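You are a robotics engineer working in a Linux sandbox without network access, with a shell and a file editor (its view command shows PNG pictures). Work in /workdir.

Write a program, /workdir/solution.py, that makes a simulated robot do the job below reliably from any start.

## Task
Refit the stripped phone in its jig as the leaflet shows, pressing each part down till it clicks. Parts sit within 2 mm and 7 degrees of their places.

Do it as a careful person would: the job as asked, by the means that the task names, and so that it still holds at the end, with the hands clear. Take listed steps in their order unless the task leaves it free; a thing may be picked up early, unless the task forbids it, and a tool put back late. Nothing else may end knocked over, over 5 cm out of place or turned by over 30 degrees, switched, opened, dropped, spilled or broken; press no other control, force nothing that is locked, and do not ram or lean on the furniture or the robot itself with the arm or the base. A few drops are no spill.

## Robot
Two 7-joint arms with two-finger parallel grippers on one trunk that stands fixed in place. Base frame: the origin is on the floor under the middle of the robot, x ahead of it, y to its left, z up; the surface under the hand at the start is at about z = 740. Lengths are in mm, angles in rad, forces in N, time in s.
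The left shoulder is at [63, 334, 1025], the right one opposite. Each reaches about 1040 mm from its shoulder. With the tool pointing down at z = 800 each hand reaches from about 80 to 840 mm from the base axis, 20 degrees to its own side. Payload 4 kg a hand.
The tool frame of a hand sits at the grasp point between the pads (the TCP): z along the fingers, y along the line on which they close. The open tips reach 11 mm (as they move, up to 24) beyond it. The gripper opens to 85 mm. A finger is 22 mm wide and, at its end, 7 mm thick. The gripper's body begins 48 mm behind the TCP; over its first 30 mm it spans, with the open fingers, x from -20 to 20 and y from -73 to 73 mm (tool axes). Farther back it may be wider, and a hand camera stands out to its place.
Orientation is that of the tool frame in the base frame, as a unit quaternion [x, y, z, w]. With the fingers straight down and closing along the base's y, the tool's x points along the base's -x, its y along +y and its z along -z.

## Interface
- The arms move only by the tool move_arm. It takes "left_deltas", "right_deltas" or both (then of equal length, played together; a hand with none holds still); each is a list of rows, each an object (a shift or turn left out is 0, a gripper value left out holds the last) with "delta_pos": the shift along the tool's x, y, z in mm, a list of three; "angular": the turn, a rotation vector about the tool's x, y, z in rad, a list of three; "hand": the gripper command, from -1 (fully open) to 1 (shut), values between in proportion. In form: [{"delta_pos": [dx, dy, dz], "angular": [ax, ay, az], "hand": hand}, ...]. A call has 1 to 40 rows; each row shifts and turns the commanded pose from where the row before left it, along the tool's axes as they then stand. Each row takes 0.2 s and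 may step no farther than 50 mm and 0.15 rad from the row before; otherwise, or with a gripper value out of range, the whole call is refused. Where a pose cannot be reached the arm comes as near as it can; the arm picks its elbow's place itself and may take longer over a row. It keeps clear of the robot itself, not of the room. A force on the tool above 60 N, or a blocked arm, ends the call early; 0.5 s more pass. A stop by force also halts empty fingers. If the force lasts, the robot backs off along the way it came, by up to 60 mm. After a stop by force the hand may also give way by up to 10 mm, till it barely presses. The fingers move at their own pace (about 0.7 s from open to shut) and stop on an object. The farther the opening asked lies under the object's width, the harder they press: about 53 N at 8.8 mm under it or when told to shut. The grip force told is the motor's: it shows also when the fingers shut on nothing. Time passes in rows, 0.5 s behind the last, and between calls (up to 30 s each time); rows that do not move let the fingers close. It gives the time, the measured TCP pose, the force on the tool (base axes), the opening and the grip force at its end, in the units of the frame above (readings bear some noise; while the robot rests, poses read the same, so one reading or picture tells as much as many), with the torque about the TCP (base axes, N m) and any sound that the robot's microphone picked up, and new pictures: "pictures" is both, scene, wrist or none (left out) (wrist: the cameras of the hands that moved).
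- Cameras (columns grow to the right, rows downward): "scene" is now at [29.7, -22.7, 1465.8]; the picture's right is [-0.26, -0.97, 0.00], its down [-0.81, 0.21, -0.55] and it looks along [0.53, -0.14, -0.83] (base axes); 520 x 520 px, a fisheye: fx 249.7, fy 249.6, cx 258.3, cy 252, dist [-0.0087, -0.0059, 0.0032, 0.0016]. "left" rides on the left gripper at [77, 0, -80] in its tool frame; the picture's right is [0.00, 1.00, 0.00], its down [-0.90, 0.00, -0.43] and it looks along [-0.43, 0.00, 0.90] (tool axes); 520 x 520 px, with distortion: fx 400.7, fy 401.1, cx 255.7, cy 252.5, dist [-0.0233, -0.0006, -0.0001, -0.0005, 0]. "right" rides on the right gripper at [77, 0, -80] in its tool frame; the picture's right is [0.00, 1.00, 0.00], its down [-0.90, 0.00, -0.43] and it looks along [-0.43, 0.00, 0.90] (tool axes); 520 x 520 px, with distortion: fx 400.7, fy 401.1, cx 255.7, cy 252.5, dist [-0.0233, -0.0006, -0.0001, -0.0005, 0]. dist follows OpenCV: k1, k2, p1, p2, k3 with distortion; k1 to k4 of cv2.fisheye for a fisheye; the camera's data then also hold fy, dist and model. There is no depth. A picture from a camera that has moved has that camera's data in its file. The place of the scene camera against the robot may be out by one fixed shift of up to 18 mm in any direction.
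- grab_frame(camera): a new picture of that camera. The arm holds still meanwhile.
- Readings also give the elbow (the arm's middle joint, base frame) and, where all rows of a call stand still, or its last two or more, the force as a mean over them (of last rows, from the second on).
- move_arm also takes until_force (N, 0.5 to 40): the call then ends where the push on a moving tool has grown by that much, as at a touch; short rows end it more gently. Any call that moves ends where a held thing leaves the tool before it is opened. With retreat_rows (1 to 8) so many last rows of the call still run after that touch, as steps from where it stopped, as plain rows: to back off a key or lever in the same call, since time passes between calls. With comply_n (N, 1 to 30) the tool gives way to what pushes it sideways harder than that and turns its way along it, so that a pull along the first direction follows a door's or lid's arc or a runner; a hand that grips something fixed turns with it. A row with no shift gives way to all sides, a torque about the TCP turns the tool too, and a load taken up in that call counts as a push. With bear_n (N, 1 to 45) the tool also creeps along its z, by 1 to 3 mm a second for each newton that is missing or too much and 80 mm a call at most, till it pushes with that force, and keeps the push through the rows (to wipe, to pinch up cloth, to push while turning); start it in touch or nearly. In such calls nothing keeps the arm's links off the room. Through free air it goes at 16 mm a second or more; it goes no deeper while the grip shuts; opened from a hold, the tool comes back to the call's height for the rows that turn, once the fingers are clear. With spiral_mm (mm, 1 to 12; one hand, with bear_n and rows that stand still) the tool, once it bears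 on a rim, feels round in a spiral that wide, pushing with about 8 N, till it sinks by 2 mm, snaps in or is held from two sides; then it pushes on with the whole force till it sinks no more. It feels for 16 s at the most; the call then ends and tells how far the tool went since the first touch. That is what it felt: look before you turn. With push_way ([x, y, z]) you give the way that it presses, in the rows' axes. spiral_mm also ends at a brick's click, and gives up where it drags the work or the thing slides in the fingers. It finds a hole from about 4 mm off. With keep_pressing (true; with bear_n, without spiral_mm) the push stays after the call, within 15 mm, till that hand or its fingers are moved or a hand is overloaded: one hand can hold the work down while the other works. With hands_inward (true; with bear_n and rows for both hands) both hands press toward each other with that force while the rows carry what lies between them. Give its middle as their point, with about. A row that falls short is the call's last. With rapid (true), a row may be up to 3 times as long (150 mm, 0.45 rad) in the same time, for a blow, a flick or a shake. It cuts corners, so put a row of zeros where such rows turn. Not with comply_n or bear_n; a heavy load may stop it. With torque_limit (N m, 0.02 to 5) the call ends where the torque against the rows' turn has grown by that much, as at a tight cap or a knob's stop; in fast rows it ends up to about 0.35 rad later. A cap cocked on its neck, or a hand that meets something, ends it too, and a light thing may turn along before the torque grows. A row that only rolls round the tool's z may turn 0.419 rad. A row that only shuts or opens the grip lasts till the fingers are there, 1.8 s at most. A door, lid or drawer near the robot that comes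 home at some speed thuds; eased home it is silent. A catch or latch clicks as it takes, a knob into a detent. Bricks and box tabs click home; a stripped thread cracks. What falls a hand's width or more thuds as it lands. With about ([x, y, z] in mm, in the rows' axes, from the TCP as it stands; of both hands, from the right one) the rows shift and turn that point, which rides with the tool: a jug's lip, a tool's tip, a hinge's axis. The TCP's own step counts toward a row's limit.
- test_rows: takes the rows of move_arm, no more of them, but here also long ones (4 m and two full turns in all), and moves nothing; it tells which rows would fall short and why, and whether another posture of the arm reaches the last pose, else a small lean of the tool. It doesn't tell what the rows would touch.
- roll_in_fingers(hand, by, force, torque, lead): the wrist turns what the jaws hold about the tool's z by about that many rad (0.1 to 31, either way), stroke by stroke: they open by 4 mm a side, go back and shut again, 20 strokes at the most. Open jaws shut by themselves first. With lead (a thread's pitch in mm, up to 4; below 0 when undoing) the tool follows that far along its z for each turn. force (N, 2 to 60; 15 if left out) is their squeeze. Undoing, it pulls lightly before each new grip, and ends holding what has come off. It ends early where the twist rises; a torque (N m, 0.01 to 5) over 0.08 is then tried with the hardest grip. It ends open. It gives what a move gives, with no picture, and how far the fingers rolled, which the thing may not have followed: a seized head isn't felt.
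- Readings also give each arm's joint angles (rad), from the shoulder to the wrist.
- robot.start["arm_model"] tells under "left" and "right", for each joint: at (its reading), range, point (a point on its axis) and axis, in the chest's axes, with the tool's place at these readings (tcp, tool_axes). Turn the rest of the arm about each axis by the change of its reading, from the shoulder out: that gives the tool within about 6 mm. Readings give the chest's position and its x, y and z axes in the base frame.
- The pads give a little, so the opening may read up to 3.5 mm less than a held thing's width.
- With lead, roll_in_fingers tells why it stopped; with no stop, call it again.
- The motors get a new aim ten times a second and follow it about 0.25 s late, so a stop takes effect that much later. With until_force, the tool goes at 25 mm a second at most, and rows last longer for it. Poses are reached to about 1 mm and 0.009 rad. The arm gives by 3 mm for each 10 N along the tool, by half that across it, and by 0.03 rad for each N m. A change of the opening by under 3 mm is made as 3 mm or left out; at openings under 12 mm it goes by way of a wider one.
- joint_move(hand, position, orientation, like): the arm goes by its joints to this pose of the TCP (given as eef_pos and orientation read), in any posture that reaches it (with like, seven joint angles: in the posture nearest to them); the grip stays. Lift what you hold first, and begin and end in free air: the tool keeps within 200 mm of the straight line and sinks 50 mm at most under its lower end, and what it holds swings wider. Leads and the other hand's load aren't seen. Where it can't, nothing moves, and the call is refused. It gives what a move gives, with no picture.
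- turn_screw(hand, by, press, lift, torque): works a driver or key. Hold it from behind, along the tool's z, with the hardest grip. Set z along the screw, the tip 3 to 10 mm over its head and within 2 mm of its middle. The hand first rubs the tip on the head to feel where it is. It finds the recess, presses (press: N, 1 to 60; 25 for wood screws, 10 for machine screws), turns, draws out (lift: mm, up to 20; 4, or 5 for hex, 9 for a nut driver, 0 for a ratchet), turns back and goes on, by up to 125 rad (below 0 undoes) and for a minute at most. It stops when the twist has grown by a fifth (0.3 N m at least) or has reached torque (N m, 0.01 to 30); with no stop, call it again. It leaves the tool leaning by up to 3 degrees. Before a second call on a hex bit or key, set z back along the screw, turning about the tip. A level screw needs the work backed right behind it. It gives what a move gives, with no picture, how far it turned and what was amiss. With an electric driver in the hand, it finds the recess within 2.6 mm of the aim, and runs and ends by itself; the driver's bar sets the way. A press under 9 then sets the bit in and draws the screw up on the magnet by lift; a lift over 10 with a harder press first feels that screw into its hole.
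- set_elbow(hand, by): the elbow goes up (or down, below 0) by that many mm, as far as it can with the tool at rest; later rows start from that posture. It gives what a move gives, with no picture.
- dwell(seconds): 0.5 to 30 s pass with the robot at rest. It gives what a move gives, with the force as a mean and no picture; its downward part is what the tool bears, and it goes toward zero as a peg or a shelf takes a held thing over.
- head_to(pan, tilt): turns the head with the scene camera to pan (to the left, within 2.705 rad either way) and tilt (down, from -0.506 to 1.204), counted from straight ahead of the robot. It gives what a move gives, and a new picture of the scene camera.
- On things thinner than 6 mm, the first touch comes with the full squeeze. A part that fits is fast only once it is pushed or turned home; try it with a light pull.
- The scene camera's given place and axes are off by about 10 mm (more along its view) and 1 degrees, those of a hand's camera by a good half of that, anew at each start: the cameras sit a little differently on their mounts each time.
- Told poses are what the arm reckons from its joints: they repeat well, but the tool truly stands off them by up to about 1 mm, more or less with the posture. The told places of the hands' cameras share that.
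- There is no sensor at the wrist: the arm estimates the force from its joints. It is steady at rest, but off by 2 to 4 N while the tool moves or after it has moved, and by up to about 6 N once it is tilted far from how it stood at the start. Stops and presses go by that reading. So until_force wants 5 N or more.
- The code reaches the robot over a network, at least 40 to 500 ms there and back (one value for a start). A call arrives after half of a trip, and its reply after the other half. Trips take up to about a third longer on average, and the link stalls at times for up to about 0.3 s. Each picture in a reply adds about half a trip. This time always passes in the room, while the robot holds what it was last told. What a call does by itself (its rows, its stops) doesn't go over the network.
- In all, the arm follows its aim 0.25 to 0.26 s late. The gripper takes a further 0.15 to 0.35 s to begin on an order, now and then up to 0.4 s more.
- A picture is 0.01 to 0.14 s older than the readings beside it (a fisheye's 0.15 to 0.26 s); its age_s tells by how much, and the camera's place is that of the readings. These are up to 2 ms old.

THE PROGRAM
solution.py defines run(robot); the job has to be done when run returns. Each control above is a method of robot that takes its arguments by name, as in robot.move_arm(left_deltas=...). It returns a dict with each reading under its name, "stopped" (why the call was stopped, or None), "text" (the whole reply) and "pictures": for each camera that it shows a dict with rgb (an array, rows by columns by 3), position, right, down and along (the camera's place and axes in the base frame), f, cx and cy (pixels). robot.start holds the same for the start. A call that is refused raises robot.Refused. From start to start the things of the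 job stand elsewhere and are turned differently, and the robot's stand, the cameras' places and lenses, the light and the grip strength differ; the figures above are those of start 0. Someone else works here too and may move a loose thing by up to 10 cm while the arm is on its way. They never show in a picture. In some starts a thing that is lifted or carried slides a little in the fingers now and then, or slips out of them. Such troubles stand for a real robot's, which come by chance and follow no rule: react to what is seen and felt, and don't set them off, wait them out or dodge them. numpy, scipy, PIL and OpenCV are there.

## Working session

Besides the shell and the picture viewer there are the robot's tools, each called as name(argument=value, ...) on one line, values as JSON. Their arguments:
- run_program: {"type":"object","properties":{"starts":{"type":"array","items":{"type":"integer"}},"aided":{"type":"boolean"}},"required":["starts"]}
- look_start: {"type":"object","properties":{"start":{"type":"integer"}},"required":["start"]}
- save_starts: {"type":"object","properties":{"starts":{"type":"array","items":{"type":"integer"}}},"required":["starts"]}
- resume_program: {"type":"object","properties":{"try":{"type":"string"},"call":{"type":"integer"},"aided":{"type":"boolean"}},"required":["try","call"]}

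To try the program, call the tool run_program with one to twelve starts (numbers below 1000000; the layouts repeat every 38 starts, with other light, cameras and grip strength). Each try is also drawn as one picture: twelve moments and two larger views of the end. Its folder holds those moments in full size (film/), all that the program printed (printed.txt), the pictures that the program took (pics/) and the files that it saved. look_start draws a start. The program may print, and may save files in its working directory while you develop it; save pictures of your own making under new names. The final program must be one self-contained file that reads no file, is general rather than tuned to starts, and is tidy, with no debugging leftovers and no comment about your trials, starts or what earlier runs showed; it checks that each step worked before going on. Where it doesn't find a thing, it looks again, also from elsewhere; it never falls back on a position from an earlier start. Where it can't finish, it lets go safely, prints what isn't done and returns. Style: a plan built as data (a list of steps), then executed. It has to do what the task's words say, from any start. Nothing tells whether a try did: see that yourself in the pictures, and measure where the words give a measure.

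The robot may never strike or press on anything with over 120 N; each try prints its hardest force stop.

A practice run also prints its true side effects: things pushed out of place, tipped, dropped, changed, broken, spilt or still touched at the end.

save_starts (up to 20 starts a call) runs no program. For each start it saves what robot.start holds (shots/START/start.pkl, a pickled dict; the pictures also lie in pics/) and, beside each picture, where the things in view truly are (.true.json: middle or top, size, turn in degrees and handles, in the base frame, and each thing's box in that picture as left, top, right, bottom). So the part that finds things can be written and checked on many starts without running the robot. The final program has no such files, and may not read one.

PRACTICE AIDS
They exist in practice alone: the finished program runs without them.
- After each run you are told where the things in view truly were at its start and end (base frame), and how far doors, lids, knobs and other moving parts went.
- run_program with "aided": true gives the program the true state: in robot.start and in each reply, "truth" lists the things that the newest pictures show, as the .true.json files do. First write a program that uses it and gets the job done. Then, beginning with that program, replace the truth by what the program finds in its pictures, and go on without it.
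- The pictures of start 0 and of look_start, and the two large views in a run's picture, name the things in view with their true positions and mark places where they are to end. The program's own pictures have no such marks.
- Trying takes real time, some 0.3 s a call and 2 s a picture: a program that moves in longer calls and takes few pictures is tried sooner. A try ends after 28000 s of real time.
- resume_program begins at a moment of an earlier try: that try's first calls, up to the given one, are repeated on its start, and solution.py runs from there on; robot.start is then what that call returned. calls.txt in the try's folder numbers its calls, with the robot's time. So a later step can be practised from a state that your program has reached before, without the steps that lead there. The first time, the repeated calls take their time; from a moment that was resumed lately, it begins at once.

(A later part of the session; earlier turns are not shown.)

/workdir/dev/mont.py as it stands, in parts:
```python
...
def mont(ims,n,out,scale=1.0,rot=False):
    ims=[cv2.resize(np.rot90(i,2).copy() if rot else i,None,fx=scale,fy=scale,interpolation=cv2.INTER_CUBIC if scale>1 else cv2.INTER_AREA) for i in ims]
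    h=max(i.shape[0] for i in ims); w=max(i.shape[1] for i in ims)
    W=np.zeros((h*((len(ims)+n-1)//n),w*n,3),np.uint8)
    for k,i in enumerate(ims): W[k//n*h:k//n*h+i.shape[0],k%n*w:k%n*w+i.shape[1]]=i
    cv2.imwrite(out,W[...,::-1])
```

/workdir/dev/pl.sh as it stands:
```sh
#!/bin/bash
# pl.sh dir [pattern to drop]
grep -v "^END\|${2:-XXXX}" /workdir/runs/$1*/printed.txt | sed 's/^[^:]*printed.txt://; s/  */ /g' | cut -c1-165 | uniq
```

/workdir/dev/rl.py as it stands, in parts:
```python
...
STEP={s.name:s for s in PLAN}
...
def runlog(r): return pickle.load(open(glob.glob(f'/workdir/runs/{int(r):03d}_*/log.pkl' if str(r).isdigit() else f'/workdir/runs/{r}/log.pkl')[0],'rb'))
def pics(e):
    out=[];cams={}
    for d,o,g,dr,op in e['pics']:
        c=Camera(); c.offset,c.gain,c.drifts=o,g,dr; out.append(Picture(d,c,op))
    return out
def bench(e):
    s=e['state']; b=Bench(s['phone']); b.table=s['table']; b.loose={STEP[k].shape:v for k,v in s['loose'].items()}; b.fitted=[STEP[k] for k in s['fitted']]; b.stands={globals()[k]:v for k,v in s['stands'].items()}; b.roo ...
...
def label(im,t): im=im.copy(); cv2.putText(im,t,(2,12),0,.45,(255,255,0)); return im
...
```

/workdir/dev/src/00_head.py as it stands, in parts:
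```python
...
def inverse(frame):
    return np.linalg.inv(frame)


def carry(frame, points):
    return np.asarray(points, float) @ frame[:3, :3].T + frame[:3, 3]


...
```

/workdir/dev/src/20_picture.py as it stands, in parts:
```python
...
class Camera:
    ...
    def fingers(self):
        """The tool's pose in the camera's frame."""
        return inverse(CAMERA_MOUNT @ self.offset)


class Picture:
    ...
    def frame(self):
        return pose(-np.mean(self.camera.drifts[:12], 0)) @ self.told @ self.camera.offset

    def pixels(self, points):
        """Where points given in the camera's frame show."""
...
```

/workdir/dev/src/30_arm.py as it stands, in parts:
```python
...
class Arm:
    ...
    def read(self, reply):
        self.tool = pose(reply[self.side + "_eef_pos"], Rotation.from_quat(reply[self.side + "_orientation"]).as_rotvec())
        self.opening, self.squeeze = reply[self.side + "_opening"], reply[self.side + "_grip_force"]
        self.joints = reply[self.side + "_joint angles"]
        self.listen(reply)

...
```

```bash
cd /workdir; for s in 114 118 129 137 127 116; do echo == $s; grep -c "" runs/029_start$s/printed.txt; grep -v "^\[\|^END" runs/029_start$s/printed.txt | uniq -c | cut -c1-200; done
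```

```text
== 114
310
      1 small camera: clicked home
      1 large camera: clicked home
      1 buzzer: clicked home
      1 earpiece: it does not sit in the fingers as it should
      1 earpiece: clicked home
      1 main board: clicked home
      1 camera clamp: clicked home
      1 speaker: clicked home
      7 charging board: there is no way to take it
      1 charging board: clicked home
      1 battery: clicked home
      1 ribbon: clicked home
      1 plug guard: clicked home
== 118
312
      1 small camera: clicked home
      1 large camera: clicked home
      1 buzzer: clicked home
      1 earpiece: it does not sit in the fingers as it should
      1 earpiece: clicked home
      1 main board: clicked home
      1 camera clamp: clicked home
      1 speaker: clicked home
      1 charging board: it does not click
     20 charging board: there is no way to take it
      1 Stopped: the charging board could not be fitted. Not fitted: charging board, battery, ribbon, plug guard.
== 129
319
      1 small camera: it does not click
      1 small camera: clicked home
      1 large camera: clicked home
      1 buzzer: clicked home
      1 earpiece: clicked home
      1 main board: the right arm was stopped (stopped in row 20 (right hand): the held thing left the tool; the commanded pose is now the measured one)
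      2 main board: the part is not in the fingers
      1 main board: clicked home
      1 camera clamp: clicked home
      1 speaker: clicked home
      1 charging board: clicked home
      1 battery: clicked home
      1 ribbon: the right arm was stopped (stopped in row 7 (right hand): the held thing left the tool; the commanded pose is now the measured one)
      1 ribbon: clicked home
      1 plug guard: the right arm was stopped (stopped in row 3 (right hand): the held thing left the tool; the commanded pose is now the measured one)
      1 plug guard: clicked home
== 137
193
      1 small camera: clicked home
      1 large camera: clicked home
     24 buzzer: there is no way to take it
      1 Stopped: the buzzer could not be fitted. Not fitted: buzzer, earpiece, main board, camera clamp, speaker, charging board, battery, ribbon, plug guard.
== 127
315
      1 small camera: clicked home
      1 large camera: something is in the way of the fingers
      1 large camera: clicked home
      3 buzzer: it does not click
      1 buzzer: the right arm was stopped (stopped in row 1 (right hand): the held thing left the tool; the commanded pose is now the measured one)
      1 buzzer: the part is not in the fingers
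      1 buzzer: the right arm was stopped (stopped in row 1 (right hand): the held thing left the tool; the commanded pose is now the measured one)
      1 buzzer: it does not click
      1 buzzer: the part is not in the fingers
      1 buzzer: it does not click
      6 buzzer: there is no way to take it
      1 Stopped: the buzzer could not be fitted. Not fitted: buzzer, earpiece, main board, camera clamp, speaker, charging board, battery, ribbon, plug guard.
== 116
261
      1 small camera: clicked home
      1 large camera: clicked home
      1 buzzer: clicked home
      1 earpiece: clicked home
      1 main board: clicked home
      1 camera clamp: clicked home
      1 speaker: clicked home
      1 charging board: clicked home
      1 battery: clicked home
      1 ribbon: clicked home
      1 plug guard: clicked home
```

```bash
cd /workdir; dev/pl.sh 029_start114 | head -150
```

```text
[58] survey 18 pictures
[58] lead ribbon (569.7,-165.9,752.8 y102.1 t0) true(569,-166,752 y-78 t0) 0.73
[58] lead battery (497.9,-149.7,752.8 y-78.1 t0) true(497,-151,752 y-78 t0) 0.64
[58] lead main board (620.9,343.3,745.8 y-11.5 t0) true(621,344,745 y-11 t0) 0.65
[58] lead camera clamp (541.7,302.1,752.8 y114.7 t0) true(542,300,752 y-65 t0) 0.91
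[58] lead speaker (446.0,-258.9,752.8 y101.7 t0) true(445,-259,752 y-78 t0) 0.79
[58] lead charging board (548.8,-161.5,745.8 y-87.3 t0) true(547,-162,745 y-88 t0) 0.50
[58] lead large camera (640.1,230.3,752.8 y25.2 t0) true(640,230,752 y-65 t0) 0.87 0.38
[58] lead small camera (590.5,257.3,745.8 y8.5 t0) true(591,257,745 y-170 t0) 0.65
[58] lead earpiece (480.6,77.0,740.8 y30.4 t0) true(480,76,740 y31 t0) 0.69
[58] lead buzzer (501.2,39.1,740.8 y0.9 t0) true(501,38,740 y1 t0) 0.68
[58] lead plug guard (524.4,-40.1,740.8 y23.7 t0) true(524,-41,740 y-156 t0) 0.92
[58] choose small camera seat left cost 1.13 open 21 w 11.8 put 0 lean 0.00 at [590.5 257.3 771.1] yaw -1.42
[66] measure small camera 0.62 (590.9,256.9,745.1 y10.6 t0) true(591,257,745 y-170 t0) 
[66] choose small camera seat left cost 0.39 open 21 w 11.8 put 0 lean 0.00 at [590.9 257. 770.9] yaw -1.38
[66] MAKE small camera seat
[69] lower F6 True miss [0.43 0.16 8.41] z 769.3 F [-1.1, -0.8, 1.3]
[73] grip 7.8 -> 11.9 26.2N z 770.3
[76] held 0.29 shift [-0.59 -0.14 -0. ] turn [ 0. -0. -0.2] phone (626.1,45.4,760.8 y-89.9 t0) true(648,88,774 y-180 t0)
[78] lower F8 True miss [ 0.59 -0.35 9.78] z 786.9 F [-1.9, 1.2, 1.6]
[81] after true(648,89,761 y180 t0) (648.6,88.1,761.7 y-90.0 t0)
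[81] choose small camera press left cost 0.01 open 21 lean 0.00 at [648.1 91.4 791.5] yaw -1.57
[87] measure small camera 0.57 (648.0,89.0,762.5 y-90.5 t0) true(648,89,761 y180 t0) rel(-0.38,-0.23,1.55 y-0.6 t0.0)
[87] choose small camera press left cost 0.00 open 21 lean 0.00 at [648.3 91.6 791.6] yaw -1.57
[87] MAKE small camera press
[93] lower F8 True miss [ 0.83 -0.41 10.25] z 791.8 F [-2.0, 0.9, 1.5]
[94] move_arm ['heard: snap'] None
[94] bear F20 z 790.3 F [-7.2, 3.4, 20.7]
[95] after true(648,88,760 y180 t0) 
small camera: clicked home
[95] choose large camera seat left cost 0.81 open 24 w 14.5 put 0 lean 0.00 at [640.3 230.7 778.1] yaw 2.00
[103] measure large camera 0.84 (641.0,231.0,751.6 y24.2 t0) true(640,230,752 y-65 t0) 
[103] choose large camera seat left cost 0.36 open 24 w 14.5 put 0 lean 0.00 at [641.2 230.8 777.9] yaw 1.99
[103] MAKE large camera seat
[110] grip 10.5 -> 14.9 24.0N z 778.1
[113] held 0.85 shift [ 0.4 -0.14 0. ] turn [ 0. -0.2 -0.2] phone (627.2,45.8,760.4 y-89.8 t0) true(648,104,774 y-90 t0)
[115] lower F8 True miss [ 0.23 0.02 10.11] z 787.3 F [-1.6, 1.0, 1.1]
[118] after true(649,105,761 y-90 t0) (649.3,105.8,761.6 y-89.9 t0)
[118] choose large camera press left cost 0.01 open 24 lean 0.00 at [649. 102.8 792. ] yaw 1.57
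[124] measure large camera 0.79 (649.3,105.7,761.5 y-89.6 t0) true(649,105,761 y-90 t0) rel(0.31,0.28,1.30 y0.2 t0.0)
[124] choose large camera press left cost 0.00 open 24 lean 0.00 at [649.1 103. 791.8] yaw 1.57
[124] MAKE large camera press
[130] lower F8 True miss [ 0.65 -0.23 10.55] z 792.4 F [-0.8, 0.0, 1.7]
[131] bear F20 z 791.9 F [-7.9, 3.0, 19.8]
[132] move_arm ['heard: snap'] None
[132] bear F32 z 790.8 F [-12.2, 6.0, 32.0]
[133] after true(648,105,760 y-90 t0) 
large camera: clicked home
[133] choose buzzer seat right cost 0.89 open 18 w 8.8 put 0 lean 0.00 at [501.2 39.1 766.1] yaw -3.13
[142] measure buzzer 0.57 (500.9,39.0,739.0 y0.7 t0) true(501,38,740 y1 t0) 
[142] choose buzzer seat right cost 0.47 open 18 w 8.8 put 0 lean 0.00 at [501.1 38.9 765.9] yaw -3.13
[142] MAKE buzzer seat
[147] lower F6 True miss [0.48 0.16 8.52] z 764.4 F [-0.3, 0.9, 0.8]
[151] grip 4.8 -> 8.9 31.1N z 765.7
[154] held 0.37 shift [-0.34 -0.11 -0. ] turn [-0. -0.1 -0.6] phone (626.0,45.8,760.4 y-89.9 t0) true(630,-15,774 y90 t0)
[158] lower F8 True miss [ 0.49 -0.01 9.51] z 786.9 F [-0.7, -0.6, 3.5]
[161] after true(629,-14,761 y90 t0) (629.6,-14.3,761.0 y-89.9 t0)
[161] choose buzzer press right cost 0.01 open 18 lean 0.00 at [629.1 -14.2 790.6] yaw -1.57
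[169] measure buzzer 0.58 (629.6,-13.8,761.6 y-90.9 t0) true(629,-14,761 y90 t0) rel(-0.30,0.24,1.20 y-1.2 t0.0)
[169] choose buzzer press right cost 0.00 open 18 lean 0.00 at [629.4 -14.1 790.6] yaw -1.57
[169] MAKE buzzer press
[177] lower F8 True miss [0.81 0.41 9.97] z 790.6 F [0.1, -0.6, 1.9]
[178] move_arm ['heard: snap'] None
[178] bear F20 z 789.1 F [-6.3, -4.0, 19.7]
[179] after true(629,-15,760 y90 t0) 
buzzer: clicked home
[179] choose earpiece seat left cost 1.30 open 16 w 6.9 put 0 lean 0.00 at [480.9 76.8 765.9] yaw 2.10
[188] measure earpiece 0.80 (481.3,76.7,740.7 y30.7 t0) true(480,76,740 y31 t0) 
[188] choose earpiece seat left cost 0.63 open 16 w 6.9 put 0 lean 0.00 at [481.3 76.7 766. ] yaw 2.11
[188] MAKE earpiece seat
[193] lower F6 True miss [0.29 0.27 8.56] z 764.6 F [-0.6, 0.9, 0.9]
[199] grip 2.9 -> 6.9 40.2N z 765.9
[202] held 0.13 shift [-0. 0. 0.] turn [-0. -0. -0.] phone (626.4,45.9,760.6 y-89.9 t0) true(612,116,774 y90 t0)
earpiece: it does not sit in the fingers as it should
[205] lower F6 True miss [0.25 0.1 4.82] z 766.1 F [-1.5, 0.8, 2.4]
[208] after true(510,0,740 y90 t0) (510.3,0.2,740.6 y-90.2 t0)
[208] choose earpiece seat left cost 0.33 open 16 w 6.9 put 0 lean 0.00 at [510.3 0.1 765.9] yaw 3.14
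[216] measure earpiece 0.77 (510.1,0.4,740.2 y-89.8 t0) true(510,0,740 y90 t0) 
[216] choose earpiece seat left cost 0.32 open 16 w 6.9 put 0 lean 0.00 at [510.2 0.4 765.9] yaw -3.14
[216] MAKE earpiece seat
[221] lower F6 True miss [-0.15 0.18 8.9 ] z 764.8 F [-1.2, -0.4, 0.8]
[225] grip 2.9 -> 6.9 39.8N z 765.8
[228] held 0.13 shift [-0. 0. -0.] turn [ 0. -0. 0.] phone (626.2,45.7,760.6 y-89.9 t0) true(613,116,773 y90 t0)
[230] lower F8 True miss [ 0.99 -0.52 10.21] z 787.2 F [-1.1, 1.0, 1.3]
[232] lower F8 True miss [-0.61 0.18 10.21] z 787.2 F [-0.8, 1.0, 1.8]
[235] after true(612,116,761 y90 t0) (612.4,116.5,761.9 y-90.1 t0)
[235] choose earpiece press left cost 0.40 open 27 lean 0.00 at [613.1 116.2 790.9] yaw -1.57
[243] measure earpiece 0.59 (612.2,116.4,762.0 y90.0 t0) true(612,116,761 y90 t0) rel(-0.25,-0.46,1.44 y-0.1 t0.0)
[243] choose earpiece press left cost 0.00 open 27 lean 0.00 at [612.7 116.1 790.9] yaw -1.57
[243] MAKE earpiece press
[249] lower F8 True miss [ 0.5 0.19 10. ] z 790.9 F [-1.9, -0.5, 1.1]
[250] move_arm ['heard: snap'] None
[250] bear F20 z 789.3 F [-6.6, 2.4, 19.6]
[251] after true(613,116,760 y90 t0) 
earpiece: clicked home
[251] choose main board seat left cost 1.36 open 44 w 34.5 put 0 lean 0.00 at [612.4 345. 770.2] yaw 2.94
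[259] measure main board 0.70 (621.4,345.3,744.9 y-10.8 t0) true(621,344,745 y-11 t0) 
[259] choose main board seat left cost 0.58 open 44 w 34.5 put 0 lean 0.00 at [613. 346.8 769.9] yaw 2.96
[259] MAKE main board seat
[264] lower F6 True miss [-0.17 0.24 7.28] z 767.2 F [-1.2, 1.1, 3.3]
[268] grip 30.5 -> 34.6 26.8N z 769.3
[271] held 0.62 shift [-0.19 -0.16 -0. ] turn [-0.1 0.3 -0.3] phone (626.8,45.5,760.1 y-89.8 t0) true(611,91,775 y-90 t0)
[273] lower F8 True miss [ 0.86 -0.59 10.31] z 785.8 F [0.0, 0.1, 1.7]
[281] lower F8 True miss [ 0.76 -0.29 10.51] z 786.0 F [-0.3, 1.3, 1.8]
[284] after true(611,90,761 y-90 t0) (612.3,90.7,761.7 y-89.8 t0)
[284] choose main board press left cost 0.01 open 44 lean 0.00 at [611.6 94.5 789.8] yaw 1.57
[292] measure main board 0.62 (611.7,90.8,761.4 y-89.9 t0) true(611,90,761 y-90 t0) rel(0.47,-0.27,1.02 y0.0 t0.0)
[292] choose main board press left cost 0.00 open 44 lean 0.00 at [611.9 94.8 790. ] yaw 1.57
[292] MAKE main board press
[299] lower F8 True miss [ 0.38 0.53 10.19] z 790.2 F [-1.1, -0.1, 4.2]
[300] move_arm ['heard: snap'] None
[300] bear F20 z 788.6 F [-7.5, 3.4, 20.5]
[301] after true(611,90,760 y-90 t0) 
main board: clicked home
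[301] choose camera clamp seat left cost 0.93 open 26 w 17.4 put 0 lean 0.00 at [542.3 300.7 777.6] yaw -1.14
[309] measure camera clamp 0.76 (541.9,300.8,752.3 y114.8 t0) true(542,300,752 y-65 t0) 
[309] choose camera clamp seat left cost 0.13 open 26 w 17.4 put 0 lean 0.00 at [541.8 301. 777.9] yaw -1.14
[309] MAKE camera clamp seat
[316] grip 13.4 -> 17.5 24.2N z 777.9
[319] held 0.67 shift [ 0.07 -0.1 0. ] turn [ 0. 0. -0.3] phone (626.5,45.2,760.8 y-89.9 t0) true(649,98,774 y-90 t0)
[321] move_arm ['heard: snap'] 
[321] lower F8 True miss [-0.18 0.34 9.07] z 788.5 F [-1.8, -0.1, 1.8]
[324] after true(648,97,762 y-90 t0) (648.2,97.7,763.2 y-89.9 t0)
[324] choose camera clamp press left cost 0.01 open 26 lean 0.00 at [648.4 97.4 793.8] yaw -1.57
[330] measure camera clamp 0.75 (648.1,97.9,763.1 y90.3 t0) true(648,97,762 y-90 t0) rel(-0.20,-0.11,0.03 y0.0 t0.0)
[330] choose camera clamp press left cost 0.00 open 26 lean 0.00 at [648.2 97.7 793.9] yaw -1.57
[330] MAKE camera clamp press
[336] lower F8 True miss [ 0.7 -0.11 8.83] z 792.7 F [-0.9, 0.8, 2.7]
[337] bear F20 z 792.3 F [-5.6, 2.2, 19.9]
[338] after true(648,97,762 y-90 t0) 
camera clamp: clicked home
[338] choose speaker seat right cost 1.13 open 33 w 23.8 put 0 lean 0.00 at [ 446. -258.9 777.8] yaw -2.94
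[347] measure speaker 0.71 (446.1,-258.5,751.9 y102.0 t0) true(445,-259,752 y-78 t0) 
[347] choose speaker seat right cost 0.48 open 33 w 23.8 put 0 lean 0.00 at [ 446.2 -258.5 777.5] yaw -2.93
[347] MAKE speaker seat
[354] grip 19.8 -> 24.1 22.7N z 777.5
[357] held 0.42 shift [ 0.32 -0.04 0. ] turn [-0. 0.2 0.1] phone (626.9,44.8,760.8 y-89.7 t0) true(646,-14,774 y-89 t0)
[363] lower F8 True miss [ 0.38 0.35 10.05] z 786.9 F [-1.5, 0.6, 1.7]
[366] after true(648,-15,761 y-89 t0) (649.1,-14.6,761.9 y-89.6 t0)
[366] choose speaker press right cost 0.16 open 33 lean 0.00 at [648.7 -15.1 791.8] yaw -3.14
[374] measure speaker 0.56 (648.6,-14.6,762.1 y-89.5 t0) true(648,-15,761 y-89 t0) rel(-0.28,0.20,1.57 y0.4 t0.0)
[374] choose speaker press right cost 0.15 open 33 lean 0.00 at [648.4 -14.9 791.6] yaw -3.14
[374] MAKE speaker press
[382] lower F8 True miss [1.17 0.41 9.3 ] z 790.9 F [-1.8, 0.9, 2.7]
[383] bear F20 z 790.4 F [-7.3, -2.3, 19.7]
[384] bear F32 z 790.5 F [-12.5, -5.1, 32.1]
[385] move_arm ['heard: snap'] None
[385] bear F45 z 789.3 F [-17.9, -8.4, 45.2]
[386] after true(648,-15,760 y-90 t0) 
speaker: clicked home
```

```bash
cd /workdir; dev/pl.sh 029_start114 "lower F\|bear F" | sed -n '/speaker: clicked/,/charging board: clicked/p' | cut -c1-140
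```

```text
speaker: clicked home
[386] choose charging board look right cost 0.71 open 45 lean 0.00 at [ 548.8 -161.5 797.7] yaw -3.14
[395] measure charging board 0.57 (548.1,-161.1,744.3 y-87.5 t0) true(547,-162,745 y-88 t0) 
[395] choose charging board look right cost 0.30 open 45 lean 0.00 at [ 548.5 -161. 797.3] yaw -3.14
[395] MAKE charging board look
charging board: there is no way to take it
[395] after true(547,-162,745 y-88 t0) (548.5,-161.0,745.4 y-87.6 t0)
[395] choose charging board look right cost 0.60 open 45 lean 0.00 at [ 548.5 -161. 827.3] yaw -3.14
[399] measure charging board 0.57 (547.9,-161.1,744.2 y-87.4 t0) true(547,-162,745 y-88 t0) 
[399] choose charging board push right cost 7.00 open 35 by [ -0. -79.] lean 0.35 at [ 544.3 -145.1 773.3] yaw 1.57
[405] measure charging board 0.57 (548.1,-161.4,744.7 y-87.8 t0) true(547,-162,745 y-88 t0) 
[405] choose charging board look right cost 0.65 open 45 lean 0.35 at [ 548.1 -153.9 796.1] yaw 1.57
[405] MAKE charging board look
charging board: there is no way to take it
[405] after true(547,-162,745 y-88 t0) (548.1,-161.4,745.5 y-87.7 t0)
[405] choose charging board look right cost 0.70 open 45 lean 0.00 at [ 548.1 -161.4 797.4] yaw 1.57
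[411] measure charging board 0.53 (548.0,-161.1,744.1 y-87.9 t0) true(547,-162,745 y-88 t0) 
[411] choose charging board look right cost 0.30 open 45 lean 0.00 at [ 548. -161.4 797.2] yaw 1.57
[411] MAKE charging board look
charging board: there is no way to take it
[411] after true(547,-162,745 y-88 t0) (548.0,-161.4,745.3 y-87.8 t0)
[411] choose charging board look right cost 0.60 open 45 lean 0.00 at [ 548. -161.4 827.2] yaw 1.57
[415] measure charging board 0.54 (548.2,-161.5,744.5 y-87.6 t0) true(547,-162,745 y-88 t0) 
[415] choose charging board push right cost 6.30 open 35 by [ -0. -79.] lean 0.00 at [ 544.2 -137.8 771. ] yaw -3.14
[421] measure charging board 0.48 (547.6,-161.6,743.5 y-87.7 t11) true(547,-162,745 y-88 t0) 
[421] choose charging board look right cost 0.60 open 45 lean 0.00 at [ 547.6 -161.6 825.4] yaw -3.14
[421] MAKE charging board look
charging board: there is no way to take it
[421] after true(547,-162,745 y-88 t0) (547.6,-161.6,743.5 y-87.7 t11)
[421] choose charging board look right cost 0.70 open 45 lean 0.00 at [ 547.6 -161.6 795.4] yaw 2.09
[427] measure charging board 0.58 (548.0,-161.3,744.6 y-87.4 t0) true(547,-162,745 y-88 t0) 
[427] choose charging board look right cost 0.30 open 45 lean 0.00 at [ 548.2 -161.5 797.4] yaw 2.09
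[427] MAKE charging board look
charging board: there is no way to take it
[427] after true(547,-162,745 y-88 t0) (548.2,-161.5,745.4 y-87.5 t0)
[427] choose charging board look right cost 0.60 open 45 lean 0.00 at [ 548.2 -161.5 827.4] yaw 2.09
[431] measure charging board 0.57 (548.3,-161.5,744.9 y-87.8 t0) true(547,-162,745 y-88 t0) 
[431] choose charging board look right cost 0.60 open 45 lean 0.00 at [ 548.5 -161.7 827.5] yaw 2.09
[431] MAKE charging board look
charging board: there is no way to take it
[431] after true(547,-162,745 y-88 t0) (548.5,-161.7,745.5 y-87.6 t0)
[431] choose charging board look right cost 0.70 open 45 lean 0.00 at [ 548.5 -161.7 797.5] yaw 2.62
[435] measure charging board 0.58 (548.4,-161.2,745.1 y-87.7 t0) true(547,-162,745 y-88 t0) 
[435] choose charging board look right cost 0.30 open 45 lean 0.00 at [ 548.6 -161.3 797.5] yaw 2.62
[435] MAKE charging board look
charging board: there is no way to take it
[435] after true(547,-162,745 y-88 t0) (548.6,-161.3,745.6 y-87.5 t0)
[435] choose charging board look right cost 0.60 open 45 lean 0.00 at [ 548.6 -161.3 827.5] yaw 2.62
[439] measure charging board 0.57 (547.9,-161.0,743.7 y-87.6 t0) true(547,-162,745 y-88 t0) 
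[439] choose charging board push right cost 6.65 open 35 by [ -0. -79.] lean 0.00 at [ 544.2 -139.3 771. ] yaw -3.14
[445] measure charging board 0.46 (547.7,-161.3,743.5 y-87.5 t0) true(547,-162,745 y-88 t0) 
[445] choose charging board push right cost 6.26 open 35 by [ -0. -79.] lean 0.00 at [ 544.2 -139.1 771. ] yaw -3.14
[445] MAKE charging board push
[456] after true(547,-167,745 y-88 t0) (549.4,-239.7,745.1 y-86.8 t0)
[456] choose charging board seat right cost 2.08 open 34 w 25.4 put 0 lean 0.00 at [ 549.8 -246.9 770.4] yaw -1.51
[462] measure charging board 0.05 (583.7,-201.6,743.9 y-168.4 t0) true(547,-167,745 y-88 t0) 
[462] lead charging board None true(547,-167,745 y-88 t0)
[473] survey 3 pictures
[473] lead charging board (548.3,-167.5,745.8 y-87.6 t0) true(547,-167,745 y-88 t0) 0.61
[473] choose charging board push left cost 7.71 open 35 by [ -0. -54.] lean 0.00 at [ 544.3 -143.5 771. ] yaw -3.14
[479] measure charging board 0.51 (547.9,-167.1,744.2 y-87.3 t12) true(547,-167,745 y-88 t0) 
[479] choose charging board push left cost 7.30 open 35 by [ -0. -54.] lean 0.00 at [ 543.9 -143.1 771. ] yaw -3.14
[479] MAKE charging board push
[490] after true(547,-174,745 y-89 t0) (548.2,-220.3,744.2 y-87.3 t12)
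[490] choose charging board push right cost 6.30 open 35 by [ -0. -19.] lean 0.00 at [ 548.2 -196.3 771. ] yaw -3.14
[498] measure charging board 0.05 (584.5,-202.5,751.9 y-168.7 t0) true(547,-174,745 y-89 t0) 
[498] lead charging board None true(547,-174,745 y-89 t0)
[524] survey 9 pictures
[524] lead charging board (548.3,-173.8,745.8 y-88.5 t0) true(547,-174,745 y-89 t0) 0.66
[524] choose charging board push left cost 7.48 open 35 by [ -0. -54.] lean 0.35 at [ 544.3 -155.8 773.3] yaw 1.57
[530] measure charging board 0.62 (548.2,-173.6,744.3 y-88.6 t0) true(547,-174,745 y-89 t0) 
[530] choose charging board push left cost 7.38 open 35 by [ -0. -54.] lean 0.65 at [ 538.3 -149.6 772.7] yaw -3.14
[536] measure charging board 0.66 (547.8,-174.6,745.3 y-89.1 t0) true(547,-174,745 y-89 t0) 
[536] choose charging board push left cost 6.98 open 35 by [ -0. -54.] lean 0.65 at [ 537.8 -150.6 772.7] yaw -3.14
[536] MAKE charging board push
[545] after true(550,-206,745 y-77 t0) (548.3,-228.9,745.6 y-89.2 t0)
[545] choose charging board seat right cost 2.21 open 34 w 25.4 put 0 lean 0.00 at [ 548.4 -236.1 770.9] yaw 1.58
[553] measure charging board 0.59 (550.6,-206.3,745.6 y-76.2 t0) true(550,-206,745 y-77 t0) 
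[553] choose charging board push right cost 5.88 open 35 by [-18. 5.] lean 0.10 at [ 574.4 -225.7 772. ] yaw 1.31
[557] measure charging board 0.60 (550.5,-205.6,744.0 y-76.4 t0) true(550,-206,745 y-77 t0) 
[557] choose charging board push right cost 5.66 open 35 by [-18. 5.] lean 0.10 at [ 574.4 -225.3 772. ] yaw 1.31
[557] MAKE charging board push
[566] after true(537,-201,745 y-81 t0) (532.3,-200.9,745.2 y-76.4 t0)
[566] choose charging board seat right cost 1.87 open 34 w 25.4 put 0 lean 0.00 at [ 534. -207.9 770.5] yaw -1.33
[572] measure charging board 0.66 (537.2,-201.0,744.0 y-80.7 t0) true(537,-201,745 y-81 t0) 
[572] choose charging board seat right cost 1.54 open 34 w 25.4 put 0 lean 0.00 at [ 538.3 -207.8 770.5] yaw -1.41
[572] MAKE charging board seat
[581] grip 21.4 -> 25.1 20.1N z 770.1
[584] held 0.46 shift [ 0.59 0.13 -0. ] turn [ 0. -0. -0.5] phone (625.8,45.6,760.4 y-89.9 t0) true(607,-15,775 y-89 t0)
[589] after true(607,-15,761 y-91 t0) (607.2,-14.0,762.5 y-90.2 t0)
[589] choose charging board press right cost 0.02 open 34 lean 0.00 at [606.9 -21.4 790. ] yaw -1.57
[595] measure charging board 0.46 (607.3,-13.3,763.6 y-92.3 t0) true(607,-15,761 y-91 t0) rel(-1.04,0.06,3.17 y-2.4 t0.0)
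[595] choose charging board press right cost 0.00 open 34 lean 0.00 at [607.2 -21.3 790.1] yaw -1.57
[595] MAKE charging board press
[604] move_arm ['heard: snap'] None
[605] after true(607,-15,760 y-91 t0) 
charging board: clicked home
```

```bash
cd /workdir; dev/pl.sh 029_start118 | sed -n '/large camera: clicked/,/buzzer: clicked/p;/speaker: clicked/,$p' | head -70 | cut -c1-140
```

```text
large camera: clicked home
[131] choose buzzer seat left cost 1.50 open 18 w 8.8 put 0.1 lean 0.10 at [725.4 188.1 767.1] yaw 2.16
[140] measure buzzer 0.76 (724.4,188.3,738.9 y124.0 t0) true(724,188,740 y-56 t0) 
[140] choose buzzer seat left cost 1.23 open 18 w 8.8 put 0 lean 0.00 at [724.8 187.8 765.9] yaw 2.17
[140] MAKE buzzer seat
[143] lower F6 True miss [ 0.23 -0.53 8.29] z 764.2 F [-3.2, -1.4, 0.5]
[147] grip 4.8 -> 8.8 47.7N z 765.4
[150] held 0.77 shift [-0.65 -0.16 -0. ] turn [ 0. 0.1 -0.2] phone (677.0,45.4,760.1 y-89.8 t0) true(679,-14,774 y-90 t0)
[156] lower F8 True miss [ 0.3 -0.09 9.97] z 787.0 F [-1.7, 0.6, -0.5]
[159] after true(680,-15,761 y-90 t0) (680.4,-14.8,761.1 y-89.6 t0)
[159] choose buzzer press left cost 0.67 open 18 lean 0.00 at [680.1 -14.6 790.3] yaw 1.57
[165] measure buzzer 0.71 (680.3,-14.9,760.9 y90.4 t0) true(680,-15,761 y-90 t0) rel(-0.25,0.22,0.79 y0.3 t0.0)
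[165] choose buzzer press left cost 0.67 open 18 lean 0.00 at [680.1 -15.2 790.4] yaw 1.57
[165] MAKE buzzer press
[171] lower F8 True miss [ 0.21 -0.02 9.91] z 790.3 F [-1.1, 0.2, 0.9]
[172] bear F20 z 789.8 F [-9.2, 4.8, 19.4]
[173] bear F32 z 789.6 F [-14.9, 8.2, 31.9]
[174] bear F45 z 789.5 F [-20.8, 11.5, 44.4]
[175] move_arm ['heard: snap'] None
[175] after true(679,-15,760 y-90 t1) 
buzzer: clicked home
speaker: clicked home
[375] choose charging board seat right cost 3.18 open 34 w 25.4 put 0 lean 0.00 at [ 595.3 -125.8 771.1] yaw 2.12
[383] measure charging board 0.62 (599.5,-132.6,745.1 y129.0 t19) true(599,-131,740 y129 t18) 
[383] choose charging board drag right cost 5.41 open 35 by [ 8. 29.] lean 0.00 at [ 594.7 -125.9 775.5] yaw 2.09
[383] MAKE charging board drag
[388] lower F6 True miss [0.2 0.13 5.1 ] z 772.6 F [0.2, 1.0, 4.6]
[391] after true(601,-124,740 y123 t13) (607.1,-104.5,745.1 y129.0 t19)
[391] choose charging board drag right cost 5.22 open 35 by [13. 7.] lean 0.00 at [602.3 -97.9 775.5] yaw 2.09
[397] measure charging board 0.61 (601.7,-125.0,743.7 y123.5 t14) true(601,-124,740 y123 t13) 
[397] choose charging board drag right cost 5.72 open 35 by [ 0. 30.] lean 0.00 at [ 597.5 -118.2 772.7] yaw 1.57
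[401] measure charging board 0.61 (601.6,-125.4,744.9 y123.5 t16) true(601,-124,740 y123 t13) 
[401] choose charging board drag right cost 5.65 open 35 by [ 8. 29.] lean 0.00 at [ 597.5 -118.4 774.7] yaw 1.57
[401] MAKE charging board drag
[406] lower F6 True miss [0.42 0.41 4.2 ] z 770.9 F [-1.2, 0.2, 1.0]
[409] after true(606,-108,740 y121 t0) (609.9,-97.9,744.9 y123.5 t16)
[409] choose charging board drag right cost 5.46 open 35 by [15. 0.] lean 0.00 at [605.8 -90.9 774.7] yaw 1.57
[415] measure charging board 0.62 (606.6,-108.2,740.0 y121.6 t0) true(606,-108,740 y121 t0) 
[415] choose charging board seat right cost 2.78 open 34 w 25.4 put 0 lean 0.00 at [ 602.9 -102.3 765.8] yaw 2.12
[419] measure charging board 0.65 (606.7,-108.0,739.4 y121.2 t0) true(606,-108,740 y121 t0) 
[419] choose charging board seat right cost 2.39 open 34 w 25.4 put 0 lean 0.00 at [ 603.1 -102.1 765.6] yaw 2.12
[419] MAKE charging board seat
[422] lower F6 True miss [ 0.14 -0.2 7.66] z 763.3 F [-0.6, -0.8, 0.8]
[428] grip 21.4 -> 24.8 28.6N z 764.9
[431] held 0.63 shift [ 0.43 0.08 -0. ] turn [-0. -0.1 -0.2] phone (676.3,44.8,760.3 y-90.2 t0) true(658,-15,774 y-90 t0)
[435] lower F8 True miss [ 1.16 0.4 15.47] z 791.9 F [0.5, 0.4, 1.5]
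[444] lower F8 True miss [ 1.06 0.6 15.07] z 791.5 F [-0.9, -0.3, 1.0]
[449] lower F8 True miss [ 0.36 0.4 14.97] z 791.4 F [-1.7, 0.0, 1.0]
[452] after true(657,-15,760 y-94 t13) (657.4,-14.8,762.3 y-89.9 t0)
[452] choose charging board press right cost 0.20 open 34 lean 0.00 at [657. -22.1 790. ] yaw -1.57
[460] measure charging board 0.56 (657.5,-15.2,763.8 y-93.6 t0) true(657,-15,760 y-94 t13) rel(0.44,-0.07,3.52 y-3.6 t0.0)
[460] choose charging board press right cost 0.21 open 34 lean 0.00 at [657.6 -21.8 790. ] yaw -1.57
[460] MAKE charging board press
[468] lower F8 True miss [ 0.61 0.38 12.94] z 792.9 F [-0.3, 0.4, 2.5]
[469] bear F20 z 791.8 F [-5.5, -3.2, 19.7]
[470] bear F32 z 791.7 F [-9.7, -5.0, 31.2]
[471] bear F45 z 791.6 F [-15.3, -8.3, 45.2]
charging board: it does not click
[475] after true(664,-14,760 y-91 t19) (657.5,-15.2,763.8 y-93.6 t0)
[475] choose charging board seat right cost 2.88 open 34 w 25.4 put 0 lean 0.00 at [657.1 -22.4 789.8] yaw -1.63
[484] measure charging board 0.53 (662.2,-14.7,763.1 y-87.3 t16) true(661,-14,760 y-87 t18) rel(-0.76,5.32,2.94 y2.8 t16.0)
[484] choose charging board look right cost 0.70 open 45 lean 0.10 at [662.2 -16.9 814.9] yaw -1.57
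[492] measure charging board 0.54 (662.1,-14.3,763.7 y-87.4 t16) true(661,-14,760 y-87 t18) rel(-0.99,5.32,3.39 y2.6 t16.2)
[492] choose charging board look right cost 0.56 open 45 lean 0.10 at [662.1 -16.5 815.5] yaw -1.57
[492] MAKE charging board look
charging board: there is no way to take it
[492] after true(661,-14,760 y-87 t18) (662.1,-14.3,763.7 y-87.4 t16)
[492] choose charging board look right cost 0.80 open 45 lean 0.10 at [659.9 -14.3 815.5] yaw -3.14
[498] measure charging board 0.55 (662.9,-14.5,764.3 y-87.5 t17) true(661,-14,760 y-87 t18) rel(-0.95,5.52,4.23 y2.3 t16.6)
[498] choose charging board look right cost 0.40 open 45 lean 0.10 at [660.7 -14.5 816.1] yaw -3.14
```

```bash
cd /workdir; grep -n "pop" runs/029_*/printed.txt | cut -c1-120; dev/pl.sh 029_start118 | sed -n '/camera clamp: clicked/,/speaker: clicked/p' | cut -c1-140; cat > dev/v_log.py <<'E'
exec(open('/workdir/dev/rl.py').read())
# v_log.py RUN n1 n2 ...: pictures of the log entries nearest to these call numbers, cropped round the part
L=runlog(sys.argv[1]); ims=[]
for a in sys.argv[2:]:
    e=min(L,key=lambda e:abs(e['n']-int(a))); b=bench(e); sh=STEP[e['name']].shape
    for p in pics(e)[-2:]:
        c=b.loose[sh][:3,3] if e['kind']=='observe' else (p.frame@p.camera.fingers@e['held'])[:3,3]
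        u,v=p.pixels(carry(inverse(p.frame),c)); H=int(os.environ.get('H',90))
        im=cv2.getRectSubPix(p.data['rgb'],(2*H,2*H),(float(u),float(v))); im=cv2.resize(im,(320,320),interpolation=cv2.INTER_CUBIC)
        ims.append(label(im,f"{e['n']} {e['kind']} {e['name']}"))
mont(ims,min(4,len(ims)),'/tmp/a.png')
E
python3 dev/v_log.py 029_start118 374 431 460 484
```

```text
runs/029_start118/printed.txt:69:[180]     move_arm ['heard: pop'] None
camera clamp: clicked home
[331] choose speaker seat right cost 1.80 open 33 w 23.8 put 0.1 lean 0.10 at [ 571.4 -307.3 778.8] yaw -2.85
[340] measure speaker 0.81 (570.3,-307.3,751.9 y106.7 t0) true(570,-307,752 y-73 t0) 
[340] choose speaker seat right cost 1.04 open 33 w 23.8 put 0.1 lean 0.10 at [ 571.5 -307. 778.5] yaw -2.85
[340] MAKE speaker seat
[349] grip 19.8 -> 24.0 34.9N z 778.3
[352] held 0.50 shift [ 0.03 -0.03 0. ] turn [-0. 0.1 0.4] phone (676.7,44.8,760.6 y-89.8 t0) true(697,-14,774 y-91 t0)
[354] lower F8 True miss [ 0.37 0.85 10.05] z 787.5 F [-1.6, -0.8, 0.2]
[358] lower F8 True miss [ 0.37 0.05 10.15] z 787.6 F [-0.1, -1.5, 1.6]
[361] after true(698,-15,761 y-90 t0) (698.8,-15.1,761.8 y-89.8 t0)
[361] choose speaker press right cost 0.82 open 33 lean 0.00 at [698.4 -15.1 791.6] yaw -3.14
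[367] measure speaker 0.62 (698.2,-15.0,761.6 y89.7 t0) true(698,-15,761 y-90 t0) rel(-0.00,-0.22,1.22 y-0.3 t0.0)
[367] choose speaker press right cost 0.71 open 33 lean 0.00 at [698.4 -15.1 791.5] yaw 3.14
[367] MAKE speaker press
[373] lower F8 True miss [0.31 0.35 9.44] z 790.9 F [-0.7, -1.2, 3.4]
[374] move_arm ['heard: snap'] None
[374] bear F20 z 789.1 F [-6.0, -4.3, 19.6]
[375] after true(698,-15,760 y-89 t0) 
speaker: clicked home
```

View /tmp/a.png

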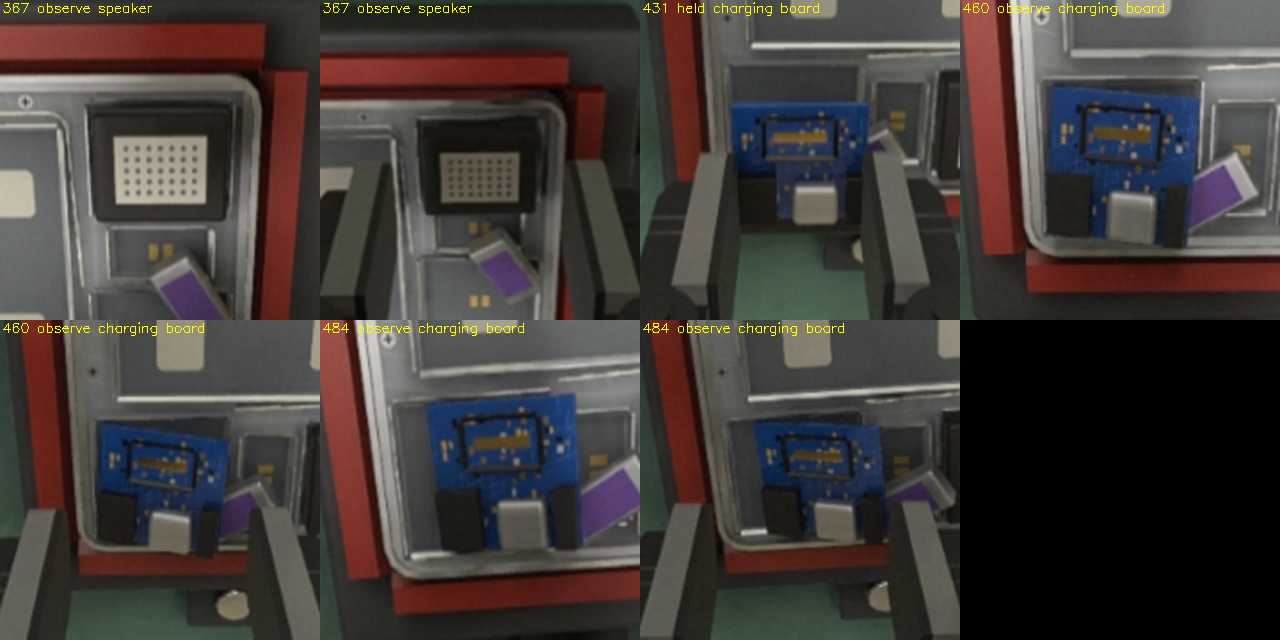

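```bash
cd /workdir; sed -n '168,184p' runs/029_start118/calls.txt | cut -c1-220; sed -n '60,75p' runs/029_start118/printed.txt | cut -c1-150; grep "lower F[1-4]" runs/022*/printed.txt | head -40 | cut -c1-130
```

```text
168 275.9 s move_arm
169 277.1 s move_arm
170 278.3 s move_arm
171 280.3 s move_arm
172 282.4 s move_arm
173 284.6 s move_arm
174 286.8 s move_arm
175 288.0 s move_arm
176 290.6 s move_arm
177 292.6 s move_arm
178 293.6 s move_arm
179 294.8 s move_arm
180 299.4 s move_arm
181 299.4 s grab_frame
182 300.7 s move_arm
183 302.1 s move_arm
184 302.1 s grab_frame
[165] MAKE buzzer press
[171]     lower F8 True miss [ 0.21 -0.02  9.91] z 790.3 F [-1.1, 0.2, 0.9]
[172]     bear F20 z 789.8 F [-9.2, 4.8, 19.4]
[173]     bear F32 z 789.6 F [-14.9, 8.2, 31.9]
[174]     bear F45 z 789.5 F [-20.8, 11.5, 44.4]
[175]     move_arm ['heard: snap'] None
[175]   after true(679,-15,760 y-90 t1) 
buzzer: clicked home
[175]  choose earpiece seat left cost 0.92 open 16 w 6.9 put 0 lean 0.00 at [594.2  50.9 766.1] yaw -2.42
[180]     move_arm ['heard: pop'] None
[184]   measure earpiece 0.80 (594.3,51.6,739.6 y130.7 t0) true(594,51,740 y130 t0) 
[184]  choose earpiece seat left cost 0.46 open 16 w 6.9 put 0 lean 0.00 at [594.6  51.9 765.9] yaw -2.43
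[184] MAKE earpiece seat
[188]     lower F6 True miss [ 0.28 -0.14  8.42] z 764.3 F [0.2, 0.0, 0.0]
[192]     grip 2.9 -> 6.8 60.1N z 765.2
[195]   held 0.15 shift [0. 0. 0.] turn [-0. -0.  0.] phone (676.7,46.3,760.2 y-89.9 t0) true(663,114,774 y90 t0)
[84]     lower F20 True miss [-0.01 -0.19 27.51] z 789.9 F [-0.8, -0.7, -0.5]
[119]     lower F20 True miss [-0.55 -0.17 27.3 ] z 790.8 F [-1.5, 0.2, 1.9]
[152]     lower F20 True miss [ 0.4  -0.05 26.66] z 789.2 F [-1.3, -1.8, 1.2]
[185]     lower F20 True miss [-0.1  -0.08 27.5 ] z 789.2 F [-1.6, -0.1, 0.8]
[220]     lower F20 True miss [ 0.32 -0.22 27.28] z 788.6 F [-0.4, -0.6, -0.3]
[250]     lower F20 True miss [ 0.6  -0.26 27.08] z 791.9 F [-1.7, -0.7, 0.6]
[282]     lower F20 True miss [ 0.49 -0.12 27.58] z 790.9 F [-1.7, -0.3, 1.7]
[283]     lower F30 True miss [-0.01 -0.22 26.18] z 789.5 F [-2.3, -0.5, 3.6]
[317]     lower F20 True miss [ 0.47 -0.1  26.83] z 788.5 F [-2.5, -1.6, 1.9]
[348]     lower F20 True miss [ 0.57  0.44 27.57] z 790.1 F [-2.7, -0.8, 2.0]
[349]     lower F30 True miss [ 0.37  0.24 26.27] z 788.8 F [-3.9, -1.1, 1.7]
[380]     lower F20 True miss [ 0.05 -0.52 26.26] z 789.8 F [-3.2, 0.1, 3.2]
[412]     lower F20 True miss [-0.06  0.12 26.  ] z 790.7 F [-3.1, -1.0, 1.5]
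```

```bash
cd /workdir; grep -h -B1 "bear F" runs/029_*/printed.txt | grep -v "^--" | grep "bear\|snap" | awk '{printf "%s ", $0; if ($0 ~ /bear/) print ""}' | sed 's/  */ /g; s/move_arm//; s/None//' | grep snap | cut -c1-100 | awk '{print $6,$8,$10,$11,$12}' | sort | awk '{printf "%s | ", $0; if (NR%3==0) print ""}'
```

```text
F20 787.8 [-10.2, -0.9, 21.4] | F20 787.9 [-10.2, -3.9, 20.3] | F20 788.0 [-4.2, 3.5, 19.4] | 
F20 788.1 [-5.5, -2.7, 19.9] | F20 788.4 [-10.2, -3.3, 20.8] | F20 788.6 [-6.0, 5.5, 20.2] | 
F20 788.6 [-7.5, 3.4, 20.5] | F20 788.6 [-8.4, -4.8, 19.4] | F20 788.7 [-8.5, 1.7, 20.5] | 
F20 788.8 [-8.6, -2.1, 20.9] | F20 788.9 [-7.8, -4.9, 19.7] | F20 789.1 [-6.0, -4.3, 19.6] | 
F20 789.1 [-6.3, -4.0, 19.7] | F20 789.1 [-8.5, -6.2, 20.1] | F20 789.1 [-8.7, -2.6, 20.8] | 
F20 789.2 [-5.4, 2.0, 20.2] | F20 789.3 [-6.6, 2.4, 19.6] | F20 789.3 [-7.8, -5.7, 19.8] | 
F20 789.7 [-10.1, 3.7, 20.0] | F20 790.3 [-10.1, 2.4, 20.6] | F20 790.3 [-5.9, 3.6, 19.2] | 
F20 790.3 [-7.2, 3.4, 20.7] | F20 790.3 [-7.4, 5.5, 20.5] | F20 790.4 [-8.9, 2.8, 20.1] | 
F20 791.3 [-3.7, 2.3, 20.5] | F20 791.3 [-4.8, 2.3, 20.5] | F20 792.7 [-6.5, -9.0, 18.5] | 
F20 793.0 [-1.0, -8.2, 16.1] | F20 793.1 [-6.8, 2.8, 20.8] | F32 787.2 [-10.9, -6.5, 31.6] | 
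F32 787.9 [-12.6, 4.0, 31.5] | F32 789.5 [-13.2, 6.7, 31.5] | F32 790.8 [-12.2, 6.0, 32.0] | 
F45 788.3 [-18.8, -11.2, 44.7] | F45 788.6 [-22.8, -8.7, 45.9] | F45 789.1 [-21.0, -6.2, 44.6] | 
F45 789.3 [-17.9, -8.4, 45.2] | 
```

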